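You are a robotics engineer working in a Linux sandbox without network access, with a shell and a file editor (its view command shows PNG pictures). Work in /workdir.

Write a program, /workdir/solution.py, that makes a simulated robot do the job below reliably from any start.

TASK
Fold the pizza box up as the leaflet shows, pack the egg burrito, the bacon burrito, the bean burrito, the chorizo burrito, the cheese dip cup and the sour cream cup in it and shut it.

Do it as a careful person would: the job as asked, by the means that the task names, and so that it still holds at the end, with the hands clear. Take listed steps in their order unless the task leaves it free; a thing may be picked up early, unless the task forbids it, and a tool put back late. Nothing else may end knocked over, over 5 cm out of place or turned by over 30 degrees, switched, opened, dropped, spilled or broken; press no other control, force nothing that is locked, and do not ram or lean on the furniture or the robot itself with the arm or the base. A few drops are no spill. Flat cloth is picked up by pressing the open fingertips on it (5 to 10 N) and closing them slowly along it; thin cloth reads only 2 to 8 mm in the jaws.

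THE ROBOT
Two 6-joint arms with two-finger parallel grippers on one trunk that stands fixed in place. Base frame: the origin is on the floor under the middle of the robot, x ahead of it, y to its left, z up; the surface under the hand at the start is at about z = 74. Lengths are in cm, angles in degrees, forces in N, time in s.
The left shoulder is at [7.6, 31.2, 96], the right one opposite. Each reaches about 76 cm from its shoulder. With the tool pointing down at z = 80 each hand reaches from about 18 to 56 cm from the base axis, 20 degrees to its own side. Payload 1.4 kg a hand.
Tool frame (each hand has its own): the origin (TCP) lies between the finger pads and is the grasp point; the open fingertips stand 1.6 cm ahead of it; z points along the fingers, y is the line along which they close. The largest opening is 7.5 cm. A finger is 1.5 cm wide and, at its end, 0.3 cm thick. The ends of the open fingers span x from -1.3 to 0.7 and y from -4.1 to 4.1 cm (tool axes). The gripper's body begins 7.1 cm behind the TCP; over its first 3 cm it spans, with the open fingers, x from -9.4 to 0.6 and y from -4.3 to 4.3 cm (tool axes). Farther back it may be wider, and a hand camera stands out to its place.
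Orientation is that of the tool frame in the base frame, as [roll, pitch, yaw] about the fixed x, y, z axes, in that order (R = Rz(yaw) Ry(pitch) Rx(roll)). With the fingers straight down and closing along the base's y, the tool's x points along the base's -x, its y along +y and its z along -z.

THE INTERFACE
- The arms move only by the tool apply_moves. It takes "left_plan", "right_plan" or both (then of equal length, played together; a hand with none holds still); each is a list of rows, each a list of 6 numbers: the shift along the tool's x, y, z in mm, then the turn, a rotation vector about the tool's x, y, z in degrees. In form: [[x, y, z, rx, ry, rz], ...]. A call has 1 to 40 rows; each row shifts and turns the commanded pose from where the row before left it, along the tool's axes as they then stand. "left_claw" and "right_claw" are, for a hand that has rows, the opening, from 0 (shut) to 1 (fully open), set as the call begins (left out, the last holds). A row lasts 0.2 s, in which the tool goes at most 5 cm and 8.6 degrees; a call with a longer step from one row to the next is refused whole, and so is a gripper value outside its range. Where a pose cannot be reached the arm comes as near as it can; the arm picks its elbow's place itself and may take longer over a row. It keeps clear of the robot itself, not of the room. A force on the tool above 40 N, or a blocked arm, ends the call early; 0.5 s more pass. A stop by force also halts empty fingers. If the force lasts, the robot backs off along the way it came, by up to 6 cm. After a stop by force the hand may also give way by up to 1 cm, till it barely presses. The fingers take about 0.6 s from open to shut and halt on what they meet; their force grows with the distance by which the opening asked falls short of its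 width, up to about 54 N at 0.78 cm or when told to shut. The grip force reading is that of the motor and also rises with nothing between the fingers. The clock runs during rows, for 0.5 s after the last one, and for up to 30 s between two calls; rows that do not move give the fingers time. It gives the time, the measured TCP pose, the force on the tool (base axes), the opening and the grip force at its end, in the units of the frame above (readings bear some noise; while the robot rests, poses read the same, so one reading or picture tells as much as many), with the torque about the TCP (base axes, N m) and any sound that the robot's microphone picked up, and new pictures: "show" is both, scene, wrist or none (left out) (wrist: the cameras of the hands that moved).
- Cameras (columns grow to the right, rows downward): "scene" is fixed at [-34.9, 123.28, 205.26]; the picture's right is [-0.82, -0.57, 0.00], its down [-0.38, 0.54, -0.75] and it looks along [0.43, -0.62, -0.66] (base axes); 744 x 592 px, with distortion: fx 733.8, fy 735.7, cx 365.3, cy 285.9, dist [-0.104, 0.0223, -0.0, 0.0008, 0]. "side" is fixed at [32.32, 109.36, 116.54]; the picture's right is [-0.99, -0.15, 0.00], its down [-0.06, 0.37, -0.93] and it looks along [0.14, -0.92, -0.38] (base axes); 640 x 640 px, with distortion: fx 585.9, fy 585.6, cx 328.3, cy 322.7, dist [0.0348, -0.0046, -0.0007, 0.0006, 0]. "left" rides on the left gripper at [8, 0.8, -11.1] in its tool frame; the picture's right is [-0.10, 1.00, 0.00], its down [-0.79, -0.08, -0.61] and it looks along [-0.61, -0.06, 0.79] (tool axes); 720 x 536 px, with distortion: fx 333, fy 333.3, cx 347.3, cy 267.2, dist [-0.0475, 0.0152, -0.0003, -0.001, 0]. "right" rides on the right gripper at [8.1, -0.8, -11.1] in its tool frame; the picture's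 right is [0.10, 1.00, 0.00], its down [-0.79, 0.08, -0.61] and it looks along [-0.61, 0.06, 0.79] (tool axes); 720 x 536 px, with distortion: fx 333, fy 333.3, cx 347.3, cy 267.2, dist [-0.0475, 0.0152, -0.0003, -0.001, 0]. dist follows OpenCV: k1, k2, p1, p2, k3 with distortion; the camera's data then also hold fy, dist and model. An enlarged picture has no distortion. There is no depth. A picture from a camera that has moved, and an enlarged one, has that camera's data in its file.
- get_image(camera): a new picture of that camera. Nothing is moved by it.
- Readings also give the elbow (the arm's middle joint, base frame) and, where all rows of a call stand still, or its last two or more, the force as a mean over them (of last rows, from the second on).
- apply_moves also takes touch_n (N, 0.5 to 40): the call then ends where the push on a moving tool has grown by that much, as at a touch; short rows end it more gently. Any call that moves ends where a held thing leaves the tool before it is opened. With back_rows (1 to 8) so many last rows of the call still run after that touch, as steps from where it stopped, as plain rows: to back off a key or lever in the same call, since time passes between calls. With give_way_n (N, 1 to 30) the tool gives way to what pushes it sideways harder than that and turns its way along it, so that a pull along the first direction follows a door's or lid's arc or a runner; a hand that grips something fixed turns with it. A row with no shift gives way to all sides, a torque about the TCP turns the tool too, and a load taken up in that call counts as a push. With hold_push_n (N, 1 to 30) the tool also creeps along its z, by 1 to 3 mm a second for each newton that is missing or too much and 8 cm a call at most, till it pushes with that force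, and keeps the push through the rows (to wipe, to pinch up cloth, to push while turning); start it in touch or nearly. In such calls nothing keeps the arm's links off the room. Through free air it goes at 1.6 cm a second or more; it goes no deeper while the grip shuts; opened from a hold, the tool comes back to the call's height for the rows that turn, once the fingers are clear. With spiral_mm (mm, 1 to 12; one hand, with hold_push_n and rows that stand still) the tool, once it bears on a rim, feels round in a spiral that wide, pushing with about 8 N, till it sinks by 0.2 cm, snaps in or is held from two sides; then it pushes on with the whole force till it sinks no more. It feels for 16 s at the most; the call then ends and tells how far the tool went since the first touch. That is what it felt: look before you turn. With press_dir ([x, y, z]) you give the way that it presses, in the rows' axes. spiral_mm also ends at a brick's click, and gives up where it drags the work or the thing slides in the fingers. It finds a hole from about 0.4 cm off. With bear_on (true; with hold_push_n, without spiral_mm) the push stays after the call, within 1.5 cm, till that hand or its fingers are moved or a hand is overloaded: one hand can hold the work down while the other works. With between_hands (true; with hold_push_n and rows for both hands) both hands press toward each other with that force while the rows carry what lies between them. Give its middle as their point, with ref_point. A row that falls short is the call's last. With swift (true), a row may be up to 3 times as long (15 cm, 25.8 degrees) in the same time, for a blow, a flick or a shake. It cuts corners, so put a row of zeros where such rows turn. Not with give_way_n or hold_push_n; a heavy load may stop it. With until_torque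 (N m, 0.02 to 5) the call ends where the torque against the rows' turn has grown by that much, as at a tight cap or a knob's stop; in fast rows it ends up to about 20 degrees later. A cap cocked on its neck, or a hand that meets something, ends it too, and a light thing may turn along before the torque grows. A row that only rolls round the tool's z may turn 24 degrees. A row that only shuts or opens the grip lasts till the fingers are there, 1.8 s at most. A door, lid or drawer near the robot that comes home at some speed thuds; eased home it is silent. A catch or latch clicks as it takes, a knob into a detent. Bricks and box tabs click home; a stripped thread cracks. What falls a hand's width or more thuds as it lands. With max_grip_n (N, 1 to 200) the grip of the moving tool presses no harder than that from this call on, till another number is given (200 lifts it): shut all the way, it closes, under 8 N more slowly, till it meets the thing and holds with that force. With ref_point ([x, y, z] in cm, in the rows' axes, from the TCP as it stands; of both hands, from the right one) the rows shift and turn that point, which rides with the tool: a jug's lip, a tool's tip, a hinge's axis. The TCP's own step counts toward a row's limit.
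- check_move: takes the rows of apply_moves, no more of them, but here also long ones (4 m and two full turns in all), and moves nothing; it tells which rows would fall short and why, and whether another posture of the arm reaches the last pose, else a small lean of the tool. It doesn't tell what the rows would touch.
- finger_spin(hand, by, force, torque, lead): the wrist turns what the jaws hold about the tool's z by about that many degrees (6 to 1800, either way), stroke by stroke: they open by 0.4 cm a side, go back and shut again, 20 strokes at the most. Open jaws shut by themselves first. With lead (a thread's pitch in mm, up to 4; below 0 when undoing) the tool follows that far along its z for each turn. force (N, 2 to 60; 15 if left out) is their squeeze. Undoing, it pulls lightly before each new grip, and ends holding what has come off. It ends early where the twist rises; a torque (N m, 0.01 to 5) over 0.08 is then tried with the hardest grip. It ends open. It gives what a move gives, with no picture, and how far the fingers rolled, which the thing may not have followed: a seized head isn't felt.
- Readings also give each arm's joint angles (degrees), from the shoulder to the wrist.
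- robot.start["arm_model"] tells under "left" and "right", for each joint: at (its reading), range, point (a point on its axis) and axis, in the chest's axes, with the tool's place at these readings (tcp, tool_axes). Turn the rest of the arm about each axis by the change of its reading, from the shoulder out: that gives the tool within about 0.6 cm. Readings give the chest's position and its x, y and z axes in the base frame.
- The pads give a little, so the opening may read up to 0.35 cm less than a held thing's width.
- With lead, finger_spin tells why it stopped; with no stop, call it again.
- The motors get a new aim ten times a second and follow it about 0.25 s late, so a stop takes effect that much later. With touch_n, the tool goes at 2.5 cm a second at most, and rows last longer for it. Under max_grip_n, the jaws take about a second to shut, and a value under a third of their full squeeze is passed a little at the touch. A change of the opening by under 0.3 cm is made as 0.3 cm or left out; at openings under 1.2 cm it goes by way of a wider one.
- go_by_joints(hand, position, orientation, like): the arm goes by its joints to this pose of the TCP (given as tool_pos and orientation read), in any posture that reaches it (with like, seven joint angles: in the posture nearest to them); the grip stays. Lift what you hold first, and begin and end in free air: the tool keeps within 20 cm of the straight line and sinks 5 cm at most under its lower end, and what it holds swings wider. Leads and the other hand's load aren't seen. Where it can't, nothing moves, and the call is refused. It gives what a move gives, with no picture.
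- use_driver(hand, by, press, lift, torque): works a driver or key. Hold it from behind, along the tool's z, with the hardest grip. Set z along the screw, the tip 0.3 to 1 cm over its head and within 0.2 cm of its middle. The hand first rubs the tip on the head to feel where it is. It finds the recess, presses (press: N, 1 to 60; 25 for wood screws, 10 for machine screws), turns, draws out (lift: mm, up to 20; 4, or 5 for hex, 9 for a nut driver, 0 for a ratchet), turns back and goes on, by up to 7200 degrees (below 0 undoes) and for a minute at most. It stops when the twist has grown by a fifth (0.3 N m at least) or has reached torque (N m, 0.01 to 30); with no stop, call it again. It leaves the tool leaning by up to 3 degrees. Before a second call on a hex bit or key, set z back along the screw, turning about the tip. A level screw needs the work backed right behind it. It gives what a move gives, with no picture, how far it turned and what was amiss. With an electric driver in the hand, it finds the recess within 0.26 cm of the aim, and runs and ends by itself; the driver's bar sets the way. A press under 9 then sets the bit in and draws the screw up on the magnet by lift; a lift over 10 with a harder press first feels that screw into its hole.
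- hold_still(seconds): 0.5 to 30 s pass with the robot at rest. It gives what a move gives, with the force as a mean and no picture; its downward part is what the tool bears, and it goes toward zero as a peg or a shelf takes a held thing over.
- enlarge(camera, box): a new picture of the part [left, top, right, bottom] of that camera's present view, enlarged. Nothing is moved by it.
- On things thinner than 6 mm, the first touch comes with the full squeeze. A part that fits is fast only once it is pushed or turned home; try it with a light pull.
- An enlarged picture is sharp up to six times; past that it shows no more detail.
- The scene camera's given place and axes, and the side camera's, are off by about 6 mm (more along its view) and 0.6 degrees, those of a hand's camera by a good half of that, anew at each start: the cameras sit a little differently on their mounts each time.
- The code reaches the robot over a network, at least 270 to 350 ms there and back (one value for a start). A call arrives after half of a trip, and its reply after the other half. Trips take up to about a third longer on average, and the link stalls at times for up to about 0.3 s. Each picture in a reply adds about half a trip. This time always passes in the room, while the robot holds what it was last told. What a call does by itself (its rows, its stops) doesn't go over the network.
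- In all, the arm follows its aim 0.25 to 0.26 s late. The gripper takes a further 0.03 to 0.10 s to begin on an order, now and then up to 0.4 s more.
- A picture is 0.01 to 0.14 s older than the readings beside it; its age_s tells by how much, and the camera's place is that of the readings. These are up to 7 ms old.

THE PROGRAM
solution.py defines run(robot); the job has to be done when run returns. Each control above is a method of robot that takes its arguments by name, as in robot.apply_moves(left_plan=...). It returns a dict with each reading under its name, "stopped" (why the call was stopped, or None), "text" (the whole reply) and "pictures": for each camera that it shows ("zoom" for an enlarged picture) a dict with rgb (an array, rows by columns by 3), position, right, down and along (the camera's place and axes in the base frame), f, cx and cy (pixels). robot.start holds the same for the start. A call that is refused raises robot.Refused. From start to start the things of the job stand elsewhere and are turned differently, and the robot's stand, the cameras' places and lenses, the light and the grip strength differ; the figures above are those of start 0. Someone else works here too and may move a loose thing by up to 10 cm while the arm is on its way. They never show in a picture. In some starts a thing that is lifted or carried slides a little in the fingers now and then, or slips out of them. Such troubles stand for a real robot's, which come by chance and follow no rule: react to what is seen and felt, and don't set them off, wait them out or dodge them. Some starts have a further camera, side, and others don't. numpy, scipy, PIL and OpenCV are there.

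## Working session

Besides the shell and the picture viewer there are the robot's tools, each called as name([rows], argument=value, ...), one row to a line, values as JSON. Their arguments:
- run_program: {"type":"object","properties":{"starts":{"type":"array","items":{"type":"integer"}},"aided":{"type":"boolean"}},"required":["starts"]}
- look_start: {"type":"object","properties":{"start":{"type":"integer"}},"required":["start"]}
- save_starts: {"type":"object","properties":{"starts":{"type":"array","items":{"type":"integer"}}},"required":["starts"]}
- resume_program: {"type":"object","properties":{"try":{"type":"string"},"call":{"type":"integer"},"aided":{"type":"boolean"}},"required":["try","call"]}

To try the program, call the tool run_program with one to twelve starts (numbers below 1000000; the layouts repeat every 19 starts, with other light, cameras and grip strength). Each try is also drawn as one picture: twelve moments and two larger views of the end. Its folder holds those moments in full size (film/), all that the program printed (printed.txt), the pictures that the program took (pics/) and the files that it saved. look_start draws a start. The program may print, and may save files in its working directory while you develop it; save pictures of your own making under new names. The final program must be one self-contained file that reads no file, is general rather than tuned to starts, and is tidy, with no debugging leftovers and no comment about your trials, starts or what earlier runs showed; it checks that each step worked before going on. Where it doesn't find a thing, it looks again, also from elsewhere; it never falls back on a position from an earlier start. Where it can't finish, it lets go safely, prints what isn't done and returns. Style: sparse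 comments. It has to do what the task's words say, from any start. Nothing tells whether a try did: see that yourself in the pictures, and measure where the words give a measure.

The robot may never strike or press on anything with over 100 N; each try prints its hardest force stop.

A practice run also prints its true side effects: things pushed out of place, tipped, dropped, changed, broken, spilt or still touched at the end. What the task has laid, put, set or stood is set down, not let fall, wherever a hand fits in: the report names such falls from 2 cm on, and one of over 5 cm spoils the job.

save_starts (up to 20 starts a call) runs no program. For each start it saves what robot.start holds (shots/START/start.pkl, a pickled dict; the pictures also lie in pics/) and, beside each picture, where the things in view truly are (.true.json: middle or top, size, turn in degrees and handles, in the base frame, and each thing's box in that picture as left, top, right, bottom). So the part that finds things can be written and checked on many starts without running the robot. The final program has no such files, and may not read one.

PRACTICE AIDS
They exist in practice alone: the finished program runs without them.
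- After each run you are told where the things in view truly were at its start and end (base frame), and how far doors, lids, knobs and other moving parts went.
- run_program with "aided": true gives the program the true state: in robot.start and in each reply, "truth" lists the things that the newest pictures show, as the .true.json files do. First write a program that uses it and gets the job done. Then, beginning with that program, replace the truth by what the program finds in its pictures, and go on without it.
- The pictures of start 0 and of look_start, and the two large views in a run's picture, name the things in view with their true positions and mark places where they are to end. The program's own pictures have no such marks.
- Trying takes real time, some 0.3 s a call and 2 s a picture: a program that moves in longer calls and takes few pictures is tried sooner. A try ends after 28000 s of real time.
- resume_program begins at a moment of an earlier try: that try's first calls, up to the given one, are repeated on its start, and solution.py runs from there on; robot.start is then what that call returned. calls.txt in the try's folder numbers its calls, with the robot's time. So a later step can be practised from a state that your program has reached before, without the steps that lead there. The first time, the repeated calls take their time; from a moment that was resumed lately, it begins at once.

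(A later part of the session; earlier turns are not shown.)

```bash
cd /workdir; cat dev/src/3_arm.py dev/src/4_cell.py
```

```text
# ---------------------------------------------------------------- the arms

LOWEST = np.array([-148, -88, 2, -88, 2, -118.])
HIGHEST = np.array([173, 118, 175, 88, 178, 118.])
STIFFNESS = np.array([80, 80, 80, 10, 10, 10.])  # N m per radian
FRICTION = np.array([.25, .8, .55, .55, .5, .4])  # degrees by which a moving joint trails
FLANGE = np.array([[0, 0, 1.], [0, 1, 0], [-1, 0, 0]])
# Balls (x, y, z, radius) that cover a finger, the rest of the hand, and the links behind it.
FINGER = np.array([(-.3, .2, 1., .6), (-.4, .5, -.8, .9), (-.8, 1., -3, 1.3), (-3, .6, -3.8, 1.1),
                   (-1, 1.5, -6, 1.6), (-4.4, 1.5, -6.3, 1.6), (-7.8, 1.5, -6.8, 1.5)])
HAND = np.array([(x, y, -9, 2.) for x in (-7.8, -4.4, -1) for y in (-2.8, 2.8)]
                + [(-4.4, 0, -12, 3.8), (-4.4, 0, -16.6, 3.8), (4, 0, -11.5, 1.3), (9.2, .8, -12, 2.7)])
LINKS = {3: np.array([(0, 0, 0, 4.4), (7.2, 0, 4.8, 4.4)]),
         2: np.array([(0, 0, 0, 5.2), (3, 0, 6, 4.6)] + [(x, 0, 6, 4.8) for x in (8, 12, 16, 20)]),
         1: np.array([(0, 0, z, 5.) for z in (11, 16, 21)])}
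TIP_BALLS, FINGER_BALLS, HAND_BALLS = 4, 2 * len(FINGER), 2 * len(FINGER) + len(HAND)


class Arm:
    """Kinematics and give of one arm, and what was last asked of it."""

    def __init__(self, name):
        self.name, self.side = name, 1 if name == 'left' else -1
        self.base = np.array([6., 30. * self.side, 96.])
        self.aim = self.sent = self.reading = None
        self.opening, self.grip, self.twist = 7.5, 0., np.zeros(3)
        self.trail = np.zeros(6)
        self.offsets = np.zeros(6)  # true joint angles less their readings
        self.bias = np.zeros(3)  # what the last picture showed of the error that is left
        self.shift = np.zeros(3)  # the camera's place less its given place
        self.white = np.array([.1, 0, 0, 0])  # how the camera sees the table
        self.load, self.mount, self.astray = None, None, False

    @property
    def pose(self):
        return pose(self.bias) @ self.true(self.reading)

    @property
    def goal(self):
        return pose(self.bias) @ self.true(self.aim)

    def true(self, reading, offsets=None):
        return self.links(self.joints(reading)[0] + (self.offsets if offsets is None else offsets))[-1]

    def as_read(self, T):
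        return self.links(self.joints(pose(-self.bias) @ T)[0] - self.offsets)[-1]

    def bearing(self, p):
        return np.degrees(np.arctan2(p[..., 1] - self.base[1], p[..., 0] - self.base[0]))

    def joints(self, T):
        """The joint angles for tool poses, and the degrees left to the nearest limit."""
        wrist = at(T, (-4.4, 0, -16.63))
        swing = self.bearing(wrist)
        R = turn(UP, -swing) @ rot(T)
        yaw = np.degrees(np.arcsin(np.clip(R[..., 1, 2], -1, 1)))
        pitch = np.degrees(np.arctan2(-R[..., 2, 2], R[..., 0, 2]))
        left = np.swapaxes(turn(V, pitch) @ turn(UP, yaw) @ FLANGE, -1, -2) @ R
        roll = np.degrees(np.arctan2(left[..., 1, 0], left[..., 0, 0]))
        out = norm((wrist - self.base)[..., :2]) - 2 - 7.4 * cos(pitch)
        high = wrist[..., 2] - self.base[2] + 7.4 * sin(pitch)
        upper, fore, span = 26.4, math.hypot(24.5, 6), np.hypot(out, high)
        lift = np.degrees(np.arctan2(high, out)
                          + np.arccos(np.clip((upper ** 2 + span ** 2 - fore ** 2) / (2 * upper * span), -1, 1)))
        drop = np.degrees(np.arctan2(high - upper * sin(lift), out - upper * cos(lift)) - math.atan2(6, 24.5))
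        q = np.stack([-self.side * swing, 90 - lift, lift - drop, pitch + drop,
                      90 + self.side * yaw, -self.side * roll], -1)
        read = q - self.offsets
        return q, np.minimum(4 * (upper + fore - span) - 4, np.minimum(read - LOWEST, HIGHEST - read).min(-1))

    def links(self, q):
        """The frames of the six joints and of the tool."""
        steps = [pose(self.base, turn(UP, -self.side * q[..., 0])), pose((2, 0, 0), turn(V, q[..., 1])),
                 pose((0, 0, 26.4), turn(V, q[..., 2] - 90)), pose((24.5, 0, 6), turn(V, q[..., 3])),
                 pose((7.4, 0, 0), turn(UP, self.side * (q[..., 4] - 90)) @ FLANGE),
                 pose(R=turn(UP, -self.side * q[..., 5])), pose((4.4, 0, 16.63))]
        frames = steps[:1]
        for step in steps[1:]:
            frames.append(frames[-1] @ step)
        return frames

    def levers(self, q, point):
        """The joints' torques for each newton along x, y and z at the point."""
        axes = (-self.side * UP, V, V, V, -self.side * U, -self.side * UP)
        return np.stack([np.cross(spin(rot(frame), axis), (point - pos(frame)) / 100)
                         for frame, axis in zip(self.links(q), axes)], -2)

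    def pushing(self, T, force, spot=TIP):
        """The pose to ask for, so that the soft arm stays at T while a spot of the tool pushes with the force."""
        q, give = self.give(T, force, spot)
        return self.links(q + give * borne(give)[..., None])[-1]

    def within(self, T):
        """The pose on the way to T that does not strain the wrist from where it is."""
        q, goal = self.joints(np.array([self.pose, T]))[0]
        return self.links(q + (goal - q) * borne((goal - q) * 1.1))[-1]

    def give(self, T, force, spot=TIP):
        q = self.joints(T)[0]
        return q, np.degrees(spin(self.levers(q, at(T, spot)), force) / STIFFNESS)

    def force(self):
        """The push at the fingertips, from how far the joints fall short."""
        q, weight = self.joints(self.reading)[0], 1 / np.array([.4, .7, 1., .1, .1, .1])
        torque = np.radians(self.joints(self.aim)[0] - q) * STIFFNESS
        return np.linalg.lstsq(self.levers(q, at(self.reading, TIP)) * weight[:, None], torque * weight, rcond=None)[0]

    def balls(self, q, opening):
        frames = self.links(q)
        fingers = np.stack([(FINGER + [0, opening / 2, 0, 0]) * [1, side, 1, 1] for side in (-1, 1)], 1).reshape(-1, 4)
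        parts = [(frames[-1], fingers), (frames[-1], HAND * [1, self.side, 1, 1])]
        parts += [(frames[i], balls) for i, balls in LINKS.items()]
        if self.load is not None:
            parts.append((frames[-1], self.load))
        middles = [balls[:, :3] @ np.swapaxes(rot(T), -1, -2) + pos(T)[..., None, :] for T, balls in parts]
        return np.concatenate(middles, -2), np.concatenate([balls[:, 3] for _, balls in parts])


def borne(give):
    """The share of a force that the wrist bears without stalling."""
    return 10 / np.maximum(abs(give[..., 3:]).max(-1), 10)


def block_gap(middles, radii, block):
    frame, half = block
    return (norm(np.maximum(abs((middles - pos(frame)) @ rot(frame)) - half, 0)) - radii).min(-1)


def ball_gap(middles, radii, others, other_radii):
    squares = (middles ** 2).sum(-1)[..., None] + (others ** 2).sum(-1) - 2 * middles @ others.T
    return (np.sqrt(np.maximum(squares, 0)) - radii[:, None] - other_radii).min((-1, -2))


def upright(heading, lean=0., toward=0.):
    """The tool pointing down with its camera toward the heading, then leant to point toward another one."""
    return turn(spin(turn(UP, toward), -V), lean) @ turn(UP, np.asarray(heading, float) + 180) @ DOWN


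def stances(leans=(0, 12, 24, 36), step=30):
    heading, lean, toward = grid(range(0, 360, step), leans, range(0, 360, 30))
    keep = (lean > 0) | (toward == 0)
    return upright(heading[keep], lean[keep], toward[keep]), lean[keep]


CROSSBAR = pose((4, 0, 83.75)), np.array([12.6, 45, 2.75])
MAST = pose((-4, 0, 120)), np.array([5.5, 5, 35])


def calibrate(arms, sightings, place):
    """Set the joints' offsets from views of the box and their fits. Gives the box's place."""
    slop = np.diag(np.square([.4, .4, .4, .2, .2, .2]))
    weights = [np.linalg.cholesky(np.linalg.inv(fit.doubt[ERROR, ERROR] + slop)).T for _, fit in sightings]

    def misses(x):
        parts = [x[:12] / np.tile([.6, 2.5, 2.5, 4, 3, 3], 2), (x[12:] - place[[0, 1, 5]]) / 4]
        for (view, fit), weight in zip(sightings, weights):
            tool = view.arm.true(view.reading, x[:12].reshape(2, 6)[arms.index(view.arm)])
            error = inverse(view.tool) @ box_pose(fit.state[PLACE]) @ inverse(flat(*x[12:])) @ tool
            parts.append(weight @ (np.concatenate([rotvec(rot(error)), pos(error)]) - fit.state[ERROR]))
        return np.concatenate(parts)

    x = least_squares(misses, np.concatenate([np.zeros(12), place[[0, 1, 5]]]), loss='soft_l1', max_nfev=15).x
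    for arm, offsets in zip(arms, x[:12].reshape(2, 6)):
        arm.offsets = offsets
    return place_of(x[12:])
# ---------------------------------------------------------------- moving about

class Cell:
    """The robot, what is known of the things before it, and safe moves among them."""

    def __init__(self, robot):
        self.robot = robot
        self.left, self.right = self.arms = Arm('left'), Arm('right')
        self.place, self.angles = None, np.zeros(len(NAMES))
        self.items, self.leaflet, self.bare, self.firm, self.packed = {}, None, None, (), []
        self.random = np.random.default_rng(0)
        self.note(robot.start)
        for arm in self.arms:
            self.take_over(arm)

    @property
    def box(self):
        return box_pose(self.place)

    @property
    def spot(self):
        return self.place[[0, 1, 5]]

    def other(self, arm):
        return self.right if arm is self.left else self.left

    def angle(self, panel):
        return self.angles[NAMES.index(panel)]

    def expect(self, panel, angle):
        self.angles[NAMES.index(panel)] = angle

    def note(self, reply):
        for arm in self.arms:
            turned = Rotation.from_euler('xyz', reply[arm.name + '_orientation'], degrees=True)
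            arm.reading = pose(reply[arm.name + '_tool_pos'], turned.as_matrix())
            arm.opening, arm.grip = reply[arm.name + '_gripper_width'], reply[arm.name + '_gripper_force']
            arm.twist = rot(arm.reading).T @ reply[arm.name + '_wrist_torque']

    def take_over(self, arm):
        """Make the commanded pose a known one."""
        arm.aim = arm.sent = arm.reading
        arm.trail, arm.astray = np.zeros(6), False
        orientation = Rotation.from_matrix(rot(arm.aim)).as_euler('xyz', degrees=True)
        try:
            self.note(self.robot.go_by_joints(hand=arm.name, position=pos(arm.aim).tolist(), orientation=orientation.tolist(),
                                              like=np.insert(arm.joints(arm.aim)[0], 2, 0).tolist()))
        except self.robot.Refused:
            pass

    def move(self, arm, way, rows=None, opening=None, squeeze=None, speed=3., swing=6.5):
        """Lead the tool through the poses. Tells whether it came through without a stop."""
        way = arm.as_read(np.reshape(way, (-1, 4, 4)))
        aims, last = [], arm.aim
        for goal, least in zip(way, np.broadcast_to(rows or 1, len(way))):
            count = max(least, math.ceil(norm(pos(goal) - pos(last)) / speed),
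                        math.ceil(norm(rotvec(rot(last).T @ rot(goal))) / swing))
            aims += list(blend(last, goal, np.arange(1, count + 1) / count))
            last = goal
        options = {} if squeeze is None else {'max_grip_n': squeeze}
        if opening is not None:
            options[arm.name + '_claw'] = float(np.clip(opening / 7.5, 0, 1))
        while aims:
            reply = self.play(arm, aims[:40], options)
            if not reply['stopped']:
                aims = aims[40:]
            elif 'held thing left' in reply['stopped'] and arm.load is None:
                aims = aims[int(re.search(r'row (\d+)', reply['stopped']).group(1)):] or aims[-1:]
            else:
                return False
        return True

    def play(self, arm, aims, options):
        plan, passed = [], []
        for aim in aims:
            passed.append((arm.aim, arm.sent))
            before, q = arm.joints(np.array([arm.aim, aim]))[0]
            arm.trail = np.clip(arm.trail + np.clip((q - before) / .3, -1, 1), -1, 1)
            goal = arm.links(np.clip(q + arm.trail * FRICTION, LOWEST + .5, HIGHEST - .5))[-1]
            step = inverse(arm.sent) @ goal
            shift, swing = pos(step), rotvec(rot(step))
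            share = min(1, 4.9 / max(norm(shift), 1e-6), 8.5 / max(norm(swing), 1e-6))
            plan.append([round(float(x), 4) for x in (*(shift * share * 10), *(swing * share))])
            arm.aim, arm.sent = aim, arm.sent @ pose(shift * share, turn(swing * share, 1.))
        holding = norm(pos(self.other(arm).aim) - pos(self.other(arm).reading)) > 2
        reply = self.robot.apply_moves(**{arm.name + '_plan': plan}, **options)
        self.note(reply)
        if 'now the measured one' in reply['text']:
            for each in self.arms:
                each.aim = each.sent = each.reading
                each.trail, each.astray = np.zeros(6), True
            if holding:
                raise Failed('a stop made both hands give way')
        elif short := re.search(r'out of reach.*?row (\d+)', reply['text']):
            (arm.aim, arm.sent), arm.astray = passed[int(short.group(1)) - 1], True
            raise Failed(f'the {arm.name} hand could not reach its aim')
        return reply

    def set_grip(self, arm, opening, squeeze=200, rows=4):
        return self.move(arm, arm.goal, rows, opening, squeeze)

    def settle(self, arm, goal, within=.2):
        """Bring the free tool onto the pose."""
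        self.move(arm, goal)
        for _ in range(3):
            miss = pos(goal) - pos(arm.pose)
            if norm(miss) < within or norm(pos(arm.goal) - pos(goal)) > 1:
                break
            self.move(arm, pose(miss * .6) @ arm.goal, 2)

    # ---- clearance

    def panel_blocks(self, skip=(), angles=None):
        if self.place is None:
            return []
        frames = self.box @ panel_frames(self.angles if angles is None else angles)
        return [(frame @ pose((*(outline.max(0) + outline.min(0)) / 2, 0)), np.array([*np.ptp(outline, axis=0) / 2, CARD]))
                for name, frame, outline in zip(NAMES, frames, OUTLINES) if name not in skip]

    def item_blocks(self, skip=()):
        return [(flat(*spot, TABLE + SIZES[name][2] / 2), SIZES[name] / 2)
                for name, spot in self.items.items() if name not in skip]

    def own_room(self, arm, way, opening, others):
        """The room left to the joints' limits, the crossbar and the other arm."""
        q, slack = arm.joints(way)
        middles, radii = arm.balls(q, opening)
        room = np.minimum((slack - 2) / 3, block_gap(middles, radii, CROSSBAR))
        for block in (CROSSBAR, MAST):
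            room = np.minimum(room, block_gap(*arm.balls(q - arm.offsets, opening), block) - .8)
        room = np.minimum(room, (norm((middles - arm.base)[..., :HAND_BALLS, :2]) - radii[:HAND_BALLS]).min(-1) - 11)
        room = np.minimum(room, room * 4)
        if others is None:
            others = [self.other(arm).pose, self.other(arm).goal]
        for T in others:
            other = self.other(arm)
            room = np.minimum(room, ball_gap(middles, radii, *other.balls(other.joints(T)[0], 5.)) - 2.2)
        return room, middles, radii

    def room(self, arm, way, opening=0., skip=(), free=FINGER_BALLS, others=None, blocks=()):
        """The least clearance at each pose, in cm. The first so many balls of the fingers may touch card."""
        room, middles, radii = self.own_room(arm, way, opening, others)
        room = np.minimum(room, (middles[..., TIP_BALLS:, 2] - radii[TIP_BALLS:]).min(-1) - TABLE + 1)
        for block in [*self.item_blocks(skip), *blocks]:
            room = np.minimum(room, block_gap(middles, radii, block) - .4)
        if self.leaflet is not None:
            room = np.minimum(room, block_gap(middles, radii * 1.3, self.leaflet) - .4)
        for block in self.panel_blocks(skip):
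            room = np.minimum(room, block_gap(middles[..., free:, :], radii[free:], block) + .3 * (free > 0))
        return room

    def choose(self, arm, ways, cost, force=None, spot=TIP, others=None, **options):
        """The best of the ways (by stance, then by step) and its score, which is below -20 if it is barred."""
        room = self.room(arm, ways, others=others, **options).min(1)
        if force is not None:
            loaded = self.own_room(arm, arm.pushing(ways, force, spot), options.get('opening', 0.), others)[0]
            room = np.minimum(room, loaded.min(1) + .5)
            cost = cost + 15 * (1 - borne(arm.give(ways, force, spot)[1]).min(1))
        score = np.minimum(room, 2.5) - cost + np.where(room < 0, room * 10 - 30, 0)
        return int(score.argmax()), score.max()

    def pick_way(self, arm, ways, cost, force=None, **options):
        best, score = self.choose(arm, ways, cost, force, **options)
        return self.viable(arm, (score, best))

    @staticmethod
    def viable(arm, plan):
        score, way = plan
        if score < -42:
            raise Failed(f'the {arm.name} hand has no room')
        return way

    def travel(self, arm, goal, opening=None):
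        """Go through free air to the pose, round whatever is in the way."""
        if norm(pos(arm.aim) - pos(arm.reading)) > 2.5:
            self.move(arm, arm.pose, 4)
        if arm.astray:
            self.take_over(arm)
        if opening is not None and opening < arm.opening - 1 and self.room(arm, goal, arm.opening, free=0) < 1:
            self.set_grip(arm, opening)
        start, end = arm.joints(np.array([arm.goal, goal]))[0]
        wide = max(arm.opening, opening or 0)
        shares = np.linspace(0, 1, 9)[:, None]
        for scatter in (0, 8, 16, 28, 40):
            count = 120 if scatter else 1
            noise = self.random.normal(size=(count, 2, 6)) * [1, .7, .7, 1, .8, .8] * scatter
            noise += self.random.normal(size=(count, 1, 6)) * scatter * .7 + np.array([0, -.5, -.3, 0, 0, 0]) * scatter
            vias = start + (end - start) * np.array([[.25], [.75]]) + noise
            knots = np.concatenate([np.tile(start, (count, 1, 1)), vias, np.tile(end, (count, 1, 1))], 1)
            q = (knots[:, :-1, None] + (knots[:, 1:] - knots[:, :-1])[:, :, None] * shares).reshape(count, -1, 6)
            way = arm.links(np.clip(q, LOWEST + arm.offsets, HIGHEST + arm.offsets))[-1]
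            room = np.minimum(self.room(arm, way, wide, free=0), pos(way)[..., 2] - TABLE - 2)
            # Close to either end, the way need not be roomier than that end is.
            need = np.minimum(room[:, :1] - .3 + .35 * norm(pos(way) - pos(way[:, :1])),
                              room[:, -1:] - .3 + .35 * norm(pos(way) - pos(way[:, -1:])))
            short = np.maximum(np.minimum(need, 1.8) - room, 0).max(1)
            best = (short * 100 + norm(np.diff(pos(way), axis=1)).sum(1) + .1 * norm(np.diff(q, axis=1)).sum(1)).argmin()
            if short[best] < .02 * scatter + .01:
                break
        else:
            raise Failed(f'no free way for the {arm.name} hand')
        knots, way = np.clip(knots[best], LOWEST + arm.offsets + 1, HIGHEST + arm.offsets - 1), []
        for a, b in zip(knots, knots[1:]):
            ends = arm.links(np.array([a, b]))[-1]
            count = math.ceil(max(abs(b - a).max() / 5, norm(pos(ends[1]) - pos(ends[0])) / 2.6, .1))
            way += list(arm.links(a + (b - a) * np.arange(1, count + 1)[:, None] / count)[-1])
        if not self.move(arm, way, opening=opening,
                         squeeze=None if opening is None else 200, speed=4., swing=7.5):
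            raise Failed(f'the {arm.name} hand was stopped on its way')

    def park(self, arm):
        """Out to the arm's own side, clear of the work."""
        if pos(arm.pose)[1] * arm.side > 38 and pos(arm.pose)[2] > 94:
            return
        x, y, z = grid((26, 30), (40, 46, 52), (96, 102))
        spots = np.column_stack([x, y * arm.side, z])
        ways = pose(spots, upright(arm.bearing(spots) + 180))[:, None]
        self.travel(arm, ways[self.choose(arm, ways, abs(y - 46) * .02, opening=7.5, free=0)[0], 0])
```

```bash
cd /workdir; cat dev/src/5_eyes.py dev/src/6_hands.py
```

```text
# ---------------------------------------------------------------- looking

# High poses of the left hand for a look round: x, y, z, lean and where it points to.
LOOKOUTS = ((29, 28, 98, 5, -35), (33, 12, 99, 12, -15), (32, 24, 100, 38, -10), (34, 44, 100, 24, 0), (28, 46, 98, 0, 20))
GROUND = np.column_stack(grid(range(0, 90), range(-80, 80), [TABLE])).reshape(90, 160, 3)
LEAFLET_BALLS = np.column_stack(grid(np.linspace(-14, 14, 10), np.linspace(-20, 20, 14), [0]))


def merit(fits):
    return sum(fit.agree - fit.disagree for fit in fits)


def in_sight(cameras, points):
    """How well each hand camera sees each point; the fingers hide part of the picture's lower half."""
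    local = at(inverse(cameras)[:, None], points)
    across, down = np.moveaxis(local[..., :2] / np.maximum(local[..., 2:], 1), -1, 0)
    return ((abs(across) < 1) & (down > -.76)) * np.where(down < -.15, 1, .4 * (down < .3))


class Eyes(Cell):
    """Finding the things, and keeping the model of the box true."""

    def view(self, arm):
        view = View(self.robot.get_image(camera=arm.name)['pictures'][arm.name], arm)
        arm.mount = view.mount
        for each in self.arms:
            view.hide(*each.balls(each.joints(each.pose)[0], each.opening))
        return view

    def sight(self, view, name, middle, reach):
        if name in CUPS or np.max(reach) > 20:
            view.hide(at(self.leaflet[0], LEAFLET_BALLS), np.full(len(LEAFLET_BALLS), 2.4))
        return find_item(view, name, middle, reach)

    def watch(self, arm, point, distance, heading=None):
        """A view from a hand that points at the point."""
        R, lean = stances((0, 12, 24, 36, 48))
        farther = np.array([0, 5, 11.])[:, None]
        ways = touch(point, R, UP * (distance + farther[..., None])).reshape(-1, 1, 4, 4)
        swing = norm(rotvec(rot(arm.pose).T @ R)) * .005 if heading is None else 2 - 2 * R[:, :, 0] @ turn(UP, heading)[:, 0]
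        self.travel(arm, ways[self.pick_way(arm, ways, (lean * .03 + farther * .15 + swing).ravel(), opening=7.5, free=0), 0], 7.5)
        return self.view(arm)

    def look_round(self, aside=0.):
        views = []
        for arm in self.arms:
            self.park(self.other(arm))
            for x, y, z, lean, toward in LOOKOUTS:
                goal = pose((x, y * arm.side, z), upright(180 + toward * arm.side + aside, lean, toward * arm.side + aside))
                if self.room(arm, goal[None], 7.5, free=0)[0] > 0:
                    self.travel(arm, goal, 7.5)
                    views.append(self.view(arm))
        return views

    def tune(self, views):
        """Calibrate both arms on views of the flat blank. Tells whether most of the views agree afterwards."""
        for arm in self.arms:
            shifts = [shift for shift in (mount_shift(view) for view in views if view.arm is arm) if shift is not None]
            arm.shift = np.median(shifts, 0) if shifts else arm.shift
        spread = np.concatenate([[3, 3, 3, 1.5, 1.5, 1], np.zeros(6 + len(NAMES))])
        for first in (0, 2, 4):
            state = np.concatenate([np.zeros(6), self.place, self.angles])
            fits = [(view, fit_box(view, state, spread, (40, 28, 20, 14, 10, 7, 5, 3.5, 2.5, 2, 1.6)[first:])) for view in views]
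            fits = [(view, fit) for view, fit in fits if fit.agree > 60 and fit.disagree < .25 * fit.agree]
            self.place = calibrate(self.arms, fits, self.place)
            for view in views:
                view.locate()
        errors = [[norm(fit.state[3:6]) for view, fit in fits if view.arm is arm] for arm in self.arms]
        return all(len(error) > 1 and np.percentile(error, 75) < 1.1 for error in errors)

    def explore(self):
        """Find the blank, the leaflet and the food, and calibrate the arms."""
        for aside in (0, 20, -20):
            views = self.look_round(aside)
            for arm in self.arms:
                table = np.hstack([view.sample(GROUND[28:72, 28:140].reshape(-1, 3)) for view in views if view.arm is arm])
                table = table[:2, table[2] > -.45]
                arm.white[:2] += np.median(table[:, table[0] < np.percentile(table[0], 10) + .15], 1)
            start = np.concatenate([place_of((40, 0, 0)), self.angles])
            self.place = cover_box(views, start, np.concatenate([[4, 5, 0, 0, 0, 10], self.angles * 0]), self.random)[:6]
            self.tune(views)
            foot, sketches = find_leaflet(views)
            if sketches < 5:
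                continue
            self.leaflet = flat(*foot) @ LEAFLET @ pose(U * 15.5), np.array([15.5, 21.3, .3])
            for arm, along in ((self.right, (-15, 12)), (self.left, (33, 12))):
                for u, v, heading in ((-12, along[0], 140), (12, along[0], 90), (12, along[1], 220), (-12, along[1], 270)):
                    views.append(self.watch(arm, at(self.box, (u, v, 0)), 11, heading * arm.side))
                self.park(arm)
            if self.tune(views):
                break
        else:
            raise Failed('the blank and the leaflet could not be made out')
        self.leaflet = flat(*find_leaflet(views)[0]) @ LEAFLET @ pose(U * 15.5), self.leaflet[1]
        self.items = {name: self.guesses(views, name)[0] for name in SIZES}
        warmth, _, light, _ = np.stack([view.sample(GROUND) for view in views], 1)
        self.bare = np.where(np.isfinite(light), np.where((light > -.55) & (warmth > -.09), 1, -1), 0).sum(0) > 0
        for name in SIZES:
            self.seek(name, views)

    def guesses(self, views, name):
        """Where the views show the thing, the likeliest spot first."""
        found, guesses = [self.sight(view, name, (47, 0), (35, 70)) for view in views], []
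        for spot, _ in sorted(found, key=lambda one: -one[1] * sum(like ** 4 for other, like in found if norm((other - one[0])[:2]) < 3)):
            if all(norm((spot - other)[:2]) > 4 for other in guesses):
                guesses.append(spot)
        return guesses[:3]

    def confirm(self, name, guess, least=.55):
        arm = self.left if guess[1] > 5 else self.right
        if self.other(arm).side * pos(self.other(arm).pose)[1] < 30:
            self.park(self.other(arm))
        for distance in (13, 18):
            spot, like = self.sight(self.watch(arm, (*guess[:2], TABLE + 2), distance), name, guess, 13)
            if like > least:
                self.items[name] = spot
                if norm((spot - guess)[:2]) < 4:
                    return True
                guess = spot
        return False

    def seek(self, name, views=()):
        """Find a thing by a close look: where it was last seen, else wherever a look round shows it."""
        if name in self.items and self.confirm(name, self.items[name]):
            return
        for aside, least in ((0, .55), (20, .48), (-20, .4)):
            views = views or self.look_round(aside)
            if any(self.confirm(name, guess, least) for guess in self.guesses(views, name)):
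                return
            views = ()
        raise Failed(f'the {name} could not be found')

    def spread(self, loose=()):
        """How far the box's place and angles may be from what is thought."""
        tipped = abs(self.place[3]) > 1
        stirred = (self.angles > 4) | np.isin(NAMES, EARS) & (max(map(self.angle, SIDES)) > 80)
        angles = np.where(np.isin(NAMES, loose), 15, 3 * stirred * ~np.isin(NAMES, self.firm))
        return np.array([1, 1, .3 * tipped, 2 * tipped, 0, 2, *angles], float)

    def match(self, views, start, spread):
        state, spread = np.concatenate([np.zeros(6), start]), np.concatenate([[.5, .5, .5, .25, .25, .25], spread])
        return [fit_box(view, state, spread) for view in views]

    def adopt(self, view, fits):
        """Take the box's place and angles from the fits, and the arm's error from that of the last view."""
        free = 6 + np.flatnonzero(np.diag(fits[0].doubt)[6:])
        weights = [np.linalg.inv(fit.doubt[np.ix_(free, free)]) for fit in fits]
        state = fits[-1].state.copy()
        state[free] = np.linalg.solve(sum(weights), sum(weight @ fit.state[free] for weight, fit in zip(weights, fits)))
        self.place, self.angles = state[PLACE], np.maximum(state[ANGLES], LEAST)
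        view.arm.bias = rot(view.tool) @ state[3:6]

    def aim(self, arm, way):
        """Look from the start of a way, and fit the way to where the box is seen."""
        view, before, start = self.view(arm), self.box, np.concatenate([self.place, self.angles])
        fits = self.match([view], start, self.spread())
        if fits[0].disagree > .35 * fits[0].agree + 10:
            others = self.match([view], cover_box([view], start, self.spread(), self.random), self.spread())
            fits = others if merit(others) > max(merit(fits), 0) + 30 else fits
        if fits[0].agree > 20 and merit(fits) > 0:
            self.adopt(view, fits)
        moved = self.box @ inverse(before) @ way
        if norm(pos(moved) - pos(way)).max() > 2.5:
            raise Failed('the box has moved')
        return moved

    def telling(self, cameras, panel):
        """The share of the panel that each camera would see against the table, were its fold not as thought."""
        i = NAMES.index(panel)
        otherwise = np.where(np.isin(NAMES, panel), 60 * (self.angles[i] < 20), self.angles)
        frames = self.box @ panel_frames(np.array([self.angles, otherwise]))
        shares = 0
        for one, other in (frames, frames[::-1]):
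            points = at(one[i], CORNERS[i, :4] * .75 + CORNERS[i, :4].mean(0) * .25)
            depths = card_depth(other, (points - pos(cameras)[:, None]).reshape(-1, 3), np.repeat(pos(cameras), 4, 0))
            shares = shares + (np.isinf(depths).reshape(-1, 4) * in_sight(cameras, points)).mean(1) / 2
        return shares

    def overlook(self, arm, panels, earlier):
        """A view that takes in the base and the panels, from another side than the earlier ones."""
        corners = at((self.box @ panel_frames(self.angles))[:, None], CORNERS[:, :4])
        points = corners[np.isin(NAMES, ['base', *(panels or SIDES)])].reshape(-1, 3)
        R, lean = stances((0, 12, 24, 36, 48))
        far = np.array([26, 32, 38, 46.])[:, None, None]
        ways = touch(points.mean(0), R, (8 - .3 * far) * U + (far - 11) * UP).reshape(-1, 4, 4)
        cameras = np.array([*(view.camera() for view in earlier), *(ways @ arm.mount)])
        cost = 14 * (1 - in_sight(cameras, points).mean(1))
        for panel in panels:
            shares = self.telling(cameras, panel)
            cost -= 16 / len(panels) * np.minimum(shares + shares[:len(earlier)].sum() / 2, .3)
        for camera in cameras[:len(earlier)]:
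            cost += np.maximum(3 - norm(pos(cameras) - pos(camera)) / 8, 0)
        cost = cost[len(earlier):] + np.tile(lean * .02 + norm(rotvec(rot(arm.pose).T @ R)) * .004, len(far))
        self.travel(arm, ways[self.pick_way(arm, ways[:, None], cost - cost.min(), opening=7.5, free=0)], 7.5)
        return self.view(arm)

    def inspect(self, arm, *panels):
        """Gauge the box, and above all these panels, from two sides or more."""
        views = []
        for count in (2, 3, 4):
            while len(views) < count:
                views.append(self.overlook(arm, panels, views))
            spread = self.spread(panels if count == 2 else [name for name, angle in zip(NAMES, self.angles) if angle > 4 or name in panels])
            start = cover_box(views, np.concatenate([self.place, self.angles]), spread * (count - 1), self.random)
            for _ in range(2):
                fits = self.match(views, start, np.minimum(spread, 8))
                self.adopt(views[-1], fits)
                start = np.concatenate([self.place, self.angles])
            if merit(fits) > max(60, (1.05 - .1 * count) * sum(fit.agree for fit in fits)):
                return
# ---------------------------------------------------------------- handling card

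# Points along the edges of the two shut fingers.
SHUT_FINGERS = np.array([(x, side * (.3 + .3 * back), 1.6 - back) for back in np.arange(0, 6, .5)
                         for x in (.55, -1. - .25 * back - .07 * back ** 2) for side in (-1, 1)])
# Where the fingers push on a panel, how far they overfold it, and with how many newtons at most.
SWEEPS = {'near side': ((-3, 4.3), 158, 13), 'far side': ((3, 4.3), 158, 13),
          'near wing': ((13.5, 3.1), 165, 16), 'far wing': ((-13.5, 3.1), 165, 16)}
# Where a panel may be pinched, from which slants and cants, and the angles between which it is turned.
PINCHES = {'near wing': ([(17.2, 2.7)], (-90, -75, -60, -45, -30), (0, -12, 12), 45, 105),
           'far wing': ([(-17.2, 2.7)], (90, 75, 60, 45, 30), (0, -12, 12), 45, 105),
           'flap': ([(0, 2.5), (-4, 2.5), (4, 2.5)], (0, -20, 20, -40, 40), (0, -12, 12), 0, 105),
           **{ear: ([(3.4 * side, 3.9)], np.array([-90, -82, -98, -74, -106]) * side, (0,), -45, 148)
              for ear, side in zip(EARS, (1, -1, -1, 1))}}


def at_rest(angle):
    """Where a crease springs back to from this angle."""
    return .62 * angle - 10


class Hands(Eyes):
    """Ways of holding, shifting and creasing the card."""

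    def frames_of(self, panel, angles):
        states = np.tile(self.angles, (len(angles), 1))
        states[:, NAMES.index(panel)] = angles
        return self.box @ panel_frames(states)[:, NAMES.index(panel)]

    def press_way(self, arm, alongs, newtons, avoid=(), blocks=()):
        """The way of a shut hand that holds the card down, clear of the other hand's poses; earlier places are preferred."""
        R, lean = stances()
        v, u = grid(alongs, (0, -4, 4))
        spots = at(self.box, np.column_stack([u, v, u * 0 + .3]))
        ways = touch(spots[:, None, None] + np.outer([7, 0], UP), R[:, None]).reshape(-1, 2, 4, 4)
        cost = lean * .02 + abs(v - alongs[0])[:, None] * .25
        best, score = self.choose(arm, ways, cost.ravel(), np.outer([0, -newtons], UP), others=avoid, free=2, blocks=blocks)
        return score, ways[best]

    def press(self, arm, plan, newtons):
        way = self.viable(arm, plan)
        self.travel(arm, way[0], 0)
        self.move(arm, [pose(UP * 1.2) @ way[1], pose(UP * -.5) @ way[1], arm.pushing(way[1], -UP * newtons)], (1, 4, 7))
        return way[1]

    def lift_off(self, arm, opening=None, height=6.):
        """Stop pushing, let go and back away upward."""
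        here = arm.pose
        self.move(arm, here, 3)
        if opening is not None:
            self.set_grip(arm, opening)
        outward = turn(UP, arm.bearing(pos(here))) @ V
        lean = np.arange(0, 31, 5.)
        ways = pose(pos(here) + UP * height * np.array([[.5], [1]]), turn(-outward, np.outer(lean, [.5, 1])) @ rot(here))
        room = self.own_room(arm, ways, arm.opening, None)[0].min(1)
        self.move(arm, ways[(np.minimum(room, .5) - lean * .01).argmax()])

    def wall_way(self, arm, walls, alongs, moves=(), others=None):
        """The way of a hand that pinches one of the standing walls from above and can follow the moves."""
        spots = [(self.frames_of(wall, [self.angle(wall)])[0], along * (1 if wall == 'near side' else -1))
                 for wall in walls for along in alongs]
        which, sign, lean = grid(range(len(spots)), (90, -90), range(-42, 43, 7))
        point = np.array([at(frame, np.array([along, 3.5, 0])) for frame, along in spots])[which.astype(int)]
        heading = np.array([yaw_of(frame) for frame, _ in spots])[which.astype(int)]
        grips = pose(point, upright(heading + 90 + sign) @ turn(V, lean))
        ways = np.array([pose(UP * 6), np.eye(4), *moves]) @ grips[:, None]
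        best, score = self.choose(arm, ways, abs(lean) * .02 + which % len(alongs) * .1, -UP * 8,
                                  others=others, opening=4., skip=[*walls, *FRONT[1:]])
        return score, ways[best]

    def grip_wall(self, arm, plan):
        way = self.viable(arm, plan)
        self.travel(arm, way[0], 4.)
        grip = self.aim(arm, way)[1]
        self.move(arm, grip, 4)
        self.move(arm, grip, 6, 0, 40)
        if arm.opening < .08:
            raise Failed('the fingers missed the wall')
        return grip

    def box_room(self, spots):
        """How far the card keeps from the leaflet and the loose things at these spots."""
        points = at(flat(*np.transpose(spots))[:, None], at(panel_frames(self.angles)[EDGE_PANEL], EDGE_POINT)[::3])
        return min(block_gap(points, 0, block).min() for block in [self.leaflet, *self.item_blocks()])

    def best_spot(self, spots, merit):
        """The spot for the box where merit() is highest; earlier spots are preferred."""
        place, here, scores = self.place, self.spot, []
        least = min(.5, self.box_room([here]) - .3)
        for i, spot in enumerate(spots):
            self.place = place_of(spot)
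            room = self.box_room([spot])
            clear = room > least and self.box_room(np.linspace(here, spot, 5)) > least
            scores.append(merit() + min(room, 3) * .5 - i * .02 if clear else room - 999)
        self.place = place
        return spots[int(np.argmax(scores))]

    def carry(self, arm, spot, newtons=0):
        """Move the box, held by a wall, to the spot and bear down on it."""
        grips = flat(*np.linspace(self.spot, spot, 4).T) @ inverse(self.box) @ arm.pose
        self.move(arm, [*(pose(UP * .3) @ grips), arm.pushing(grips[-1], -UP * newtons)], speed=1.5, swing=2.)
        self.place = place_of(spot)

    def drag(self, shift):
        """Slide the card over the table under the fingertips."""
        plans = {arm: self.press_way(arm, (4, 0, 9, 20), 10) for arm in self.arms}
        arm = max(self.arms, key=lambda a: min(plans[a][0], self.own_room(a, pose(shift) @ plans[a][1][1], 0, [])[0]))
        self.park(self.other(arm))
        start = self.press(arm, plans[arm], 10)
        self.move(arm, arm.pushing(pose(shift) @ start, unit(shift) * 4.3 - UP * 10), speed=.8)
        self.place[:2] += pos(arm.pose)[:2] - pos(start)[:2]
        self.lift_off(arm)
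        self.inspect(arm)

    def shift_box(self, spot):
        """Take the box by a standing wall and move it to the spot; with no wall to take, drag it."""
        if norm((spot - self.spot) / [1, 1, 2]) < 1.2:
            return
        walls = [wall for wall in ('front', *SIDES) if self.angle(wall) > (80 if wall == 'front' else 55)]
        moves = flat(*np.linspace(self.spot, spot, 3)[1:].T) @ inverse(self.box)
        plans = {arm: self.wall_way(arm, walls, (0, 5, -5), moves, []) if walls else (-99, None) for arm in self.arms}
        arm = max(self.arms, key=lambda a: plans[a][0])
        if plans[arm][0] < -20:
            return self.drag((spot - self.spot) * [1, 1, 0])
        self.park(self.other(arm))
        self.grip_wall(arm, plans[arm])
        self.carry(arm, spot)
        self.lift_off(arm, 4.)
        self.inspect(arm)

    def arrange(self, merit, spots):
        """Shift the box to one of the spots if the next step has too little room where it is."""
        if merit() < -2:
            self.shift_box(self.best_spot(spots, merit))

    def against(self, panel, angles, spot, R):
        """Poses (by stance, then by angle) in which the shut fingers lie against the panel's outer face."""
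        frames = self.frames_of(panel, angles)
        local = np.swapaxes(rot(frames), -1, -2) @ R[:, None]
        points = (SHUT_FINGERS - TIP) @ np.swapaxes(local, -1, -2) + [*spot, 0]
        outline = OUTLINES[NAMES.index(panel)]
        side, offset = np.roll(outline, -1, 0) - outline, points[..., None, :2] - outline
        over = (side[:, 0] * offset[..., 1] - side[:, 1] * offset[..., 0] > 0).all(-1)
        depth = np.where(over, points[..., 2], 0).max(-1) + CARD
        return frames @ touch(np.array([*spot, 0]) - UP * depth[..., None], local), frames[:, :3, 2]

    def sweep_way(self, arm, panel, others=None):
        """The way of a shut hand that comes down behind the panel and overfolds it, and the panel's normals."""
        spot, last, most = SWEEPS[panel]
        R, lean = stances((0, 10, 20, 30, 40), 15)
        facing = R[:, :, 0] @ self.frames_of(panel, [90])[0, :3, 2]
        cost = lean * .02 - facing + 3 * abs(R[:, :, 2] @ self.box[:3, 1] + .4 * arm.side)
        ways, normals = self.against(panel, np.linspace(max(self.angle(panel), 55), last, 10), spot, R)
        ways[:, :2, 2, 3] += np.maximum(TABLE + 1.5 - at(ways[:, :2], TIP)[..., 2], 0)
        entry = pose(unit(normals[0] * [1, 1, 0]) * -1.6 + np.outer([4.5, 0], UP))
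        ways = np.concatenate([entry @ ways[:, :1], ways], 1)
        forces = np.vstack([np.zeros((2, 3)), normals * np.array([1, 1.5, 2, 2.5, 3, 3.5, 4.5, 6, 9, 13])[:, None]])
        best, score = self.choose(arm, ways, cost, forces, others=others, skip=[panel])
        return score, ways[best], normals

    def overfold(self, arm, panel):
        """Push the panel far past upright, harder wherever the hand lags, so that it springs back to upright."""
        *plan, normals = self.sweep_way(arm, panel)
        way = self.viable(arm, plan)
        self.travel(arm, way[0], 0)
        way = self.aim(arm, way)
        self.settle(arm, way[1])
        step, astray, newtons, most = 0, np.zeros(3), 1., SWEEPS[panel][2]
        for _ in range(24):
            self.move(arm, arm.within(arm.pushing(pose(astray) @ way[step + 2], normals[step] * newtons)), 2)
            miss = at(way[step + 2], TIP) - at(arm.pose, TIP)
            lag = miss @ normals[step]
            astray = np.clip(astray + .5 * (miss - lag * normals[step]), -1.5, 1.5)
            if lag < (.2 if step == 9 else .8) or newtons >= most:
                if step == 9:
                    break
                step += 1
            newtons = np.clip(newtons + min(lag * 1.5, 2), 0, most)
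        self.move(arm, way[[-4, -6, -8]], 2)
        self.lift_off(arm, height=7.)
        self.expect(panel, 87)

    def pinch_way(self, arm, panel, others=None):
        """The way of a hand that takes the panel by its faces and turns it: in, round, back and out."""
        spots, slants, cants, first, top = PINCHES[panel]
        first = max(first, self.angle(panel))
        which, slant, sign, cant = grid(range(len(spots)), slants, (90, -90), cants)
        R = turn(UP, slant) @ turn(U, 90 + cant) @ turn(UP, sign + 90)
        grips = touch(np.array([(*spot, 0) for spot in spots])[which.astype(int)], R, TIP * .6)
        angles = np.linspace(first, top, 7)
        ways = self.frames_of(panel, [first, first, *angles[1:], at_rest(top), at_rest(top)]) @ grips[:, None]
        lying = self.frames_of(panel, [self.angle(panel)] * 2) @ grips[:, None]
        ways[:, :2] = touch(at(lying, TIP * .6), rot(ways[:, :2]), TIP * .6)
        ways[:, [0, -1]] = ways[:, [0, -1]] @ pose(UP * -5)
        best, score = self.choose(arm, ways, abs(slant - slants[0]) * .02 + abs(cant) * .05 + which * .1,
                                  others=others, opening=1., skip=[panel], free=6)
        return score, ways[best]

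    def pinch_fold(self, arm, panel):
        way = self.viable(arm, self.pinch_way(arm, panel))
        self.travel(arm, way[0], 6.3 if panel in WINGS else 4.5)
        way = self.aim(arm, way)
        self.move(arm, way[1], 4)
        self.move(arm, way[1], 6, 0, 20 if panel in EARS else 40)
        if arm.opening < .08:
            self.set_grip(arm, 4.)
            self.move(arm, way[0], 3)
            raise Failed(f'the fingers missed the {panel}')
        self.move(arm, way[2:-2], 2)
        self.move(arm, [*way[-4:-6:-1], way[-2]])
        self.set_grip(arm, 2.5)
        self.move(arm, way[-1], 3)
        self.expect(panel, at_rest(PINCHES[panel][-1]))


class Astride:
    """An open hand set across a crease. Points are in the crease's frame (along, outward, up) and place one fingertip."""

    def __init__(self, arm, crease, sign, lean, outer=False):
        self.arm, self.crease, self.sign = arm, crease, sign
        self.R = turn(UP, 90 - 90 * sign) @ DOWN @ turn(V, lean)
        self.corner, self.side = -.3 - .7 * np.sign(lean), sign if outer else -sign

    def finger(self, width, share=1.):
        return np.stack(np.broadcast_arrays(self.corner, self.side * width / 2 * share, 1.6), -1)

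    def pose(self, point, width, roll):
        return self.crease @ touch(point, turn(U, roll) @ self.R, self.finger(width))

    def loaded(self, point, width, roll, down, inward=0., share=1.):
        force = rot(self.crease) @ (0, -inward, -down)
        return self.arm.pushing(self.pose(point, width, roll), force, self.finger(width, share))

    def point(self, like=None):
        """Where the fingertip is, at the height of an earlier point if one is given."""
        point = at(inverse(self.crease) @ self.arm.pose, self.finger(self.arm.opening))
        return point if like is None else np.array([*point[:2], like[2]])
```

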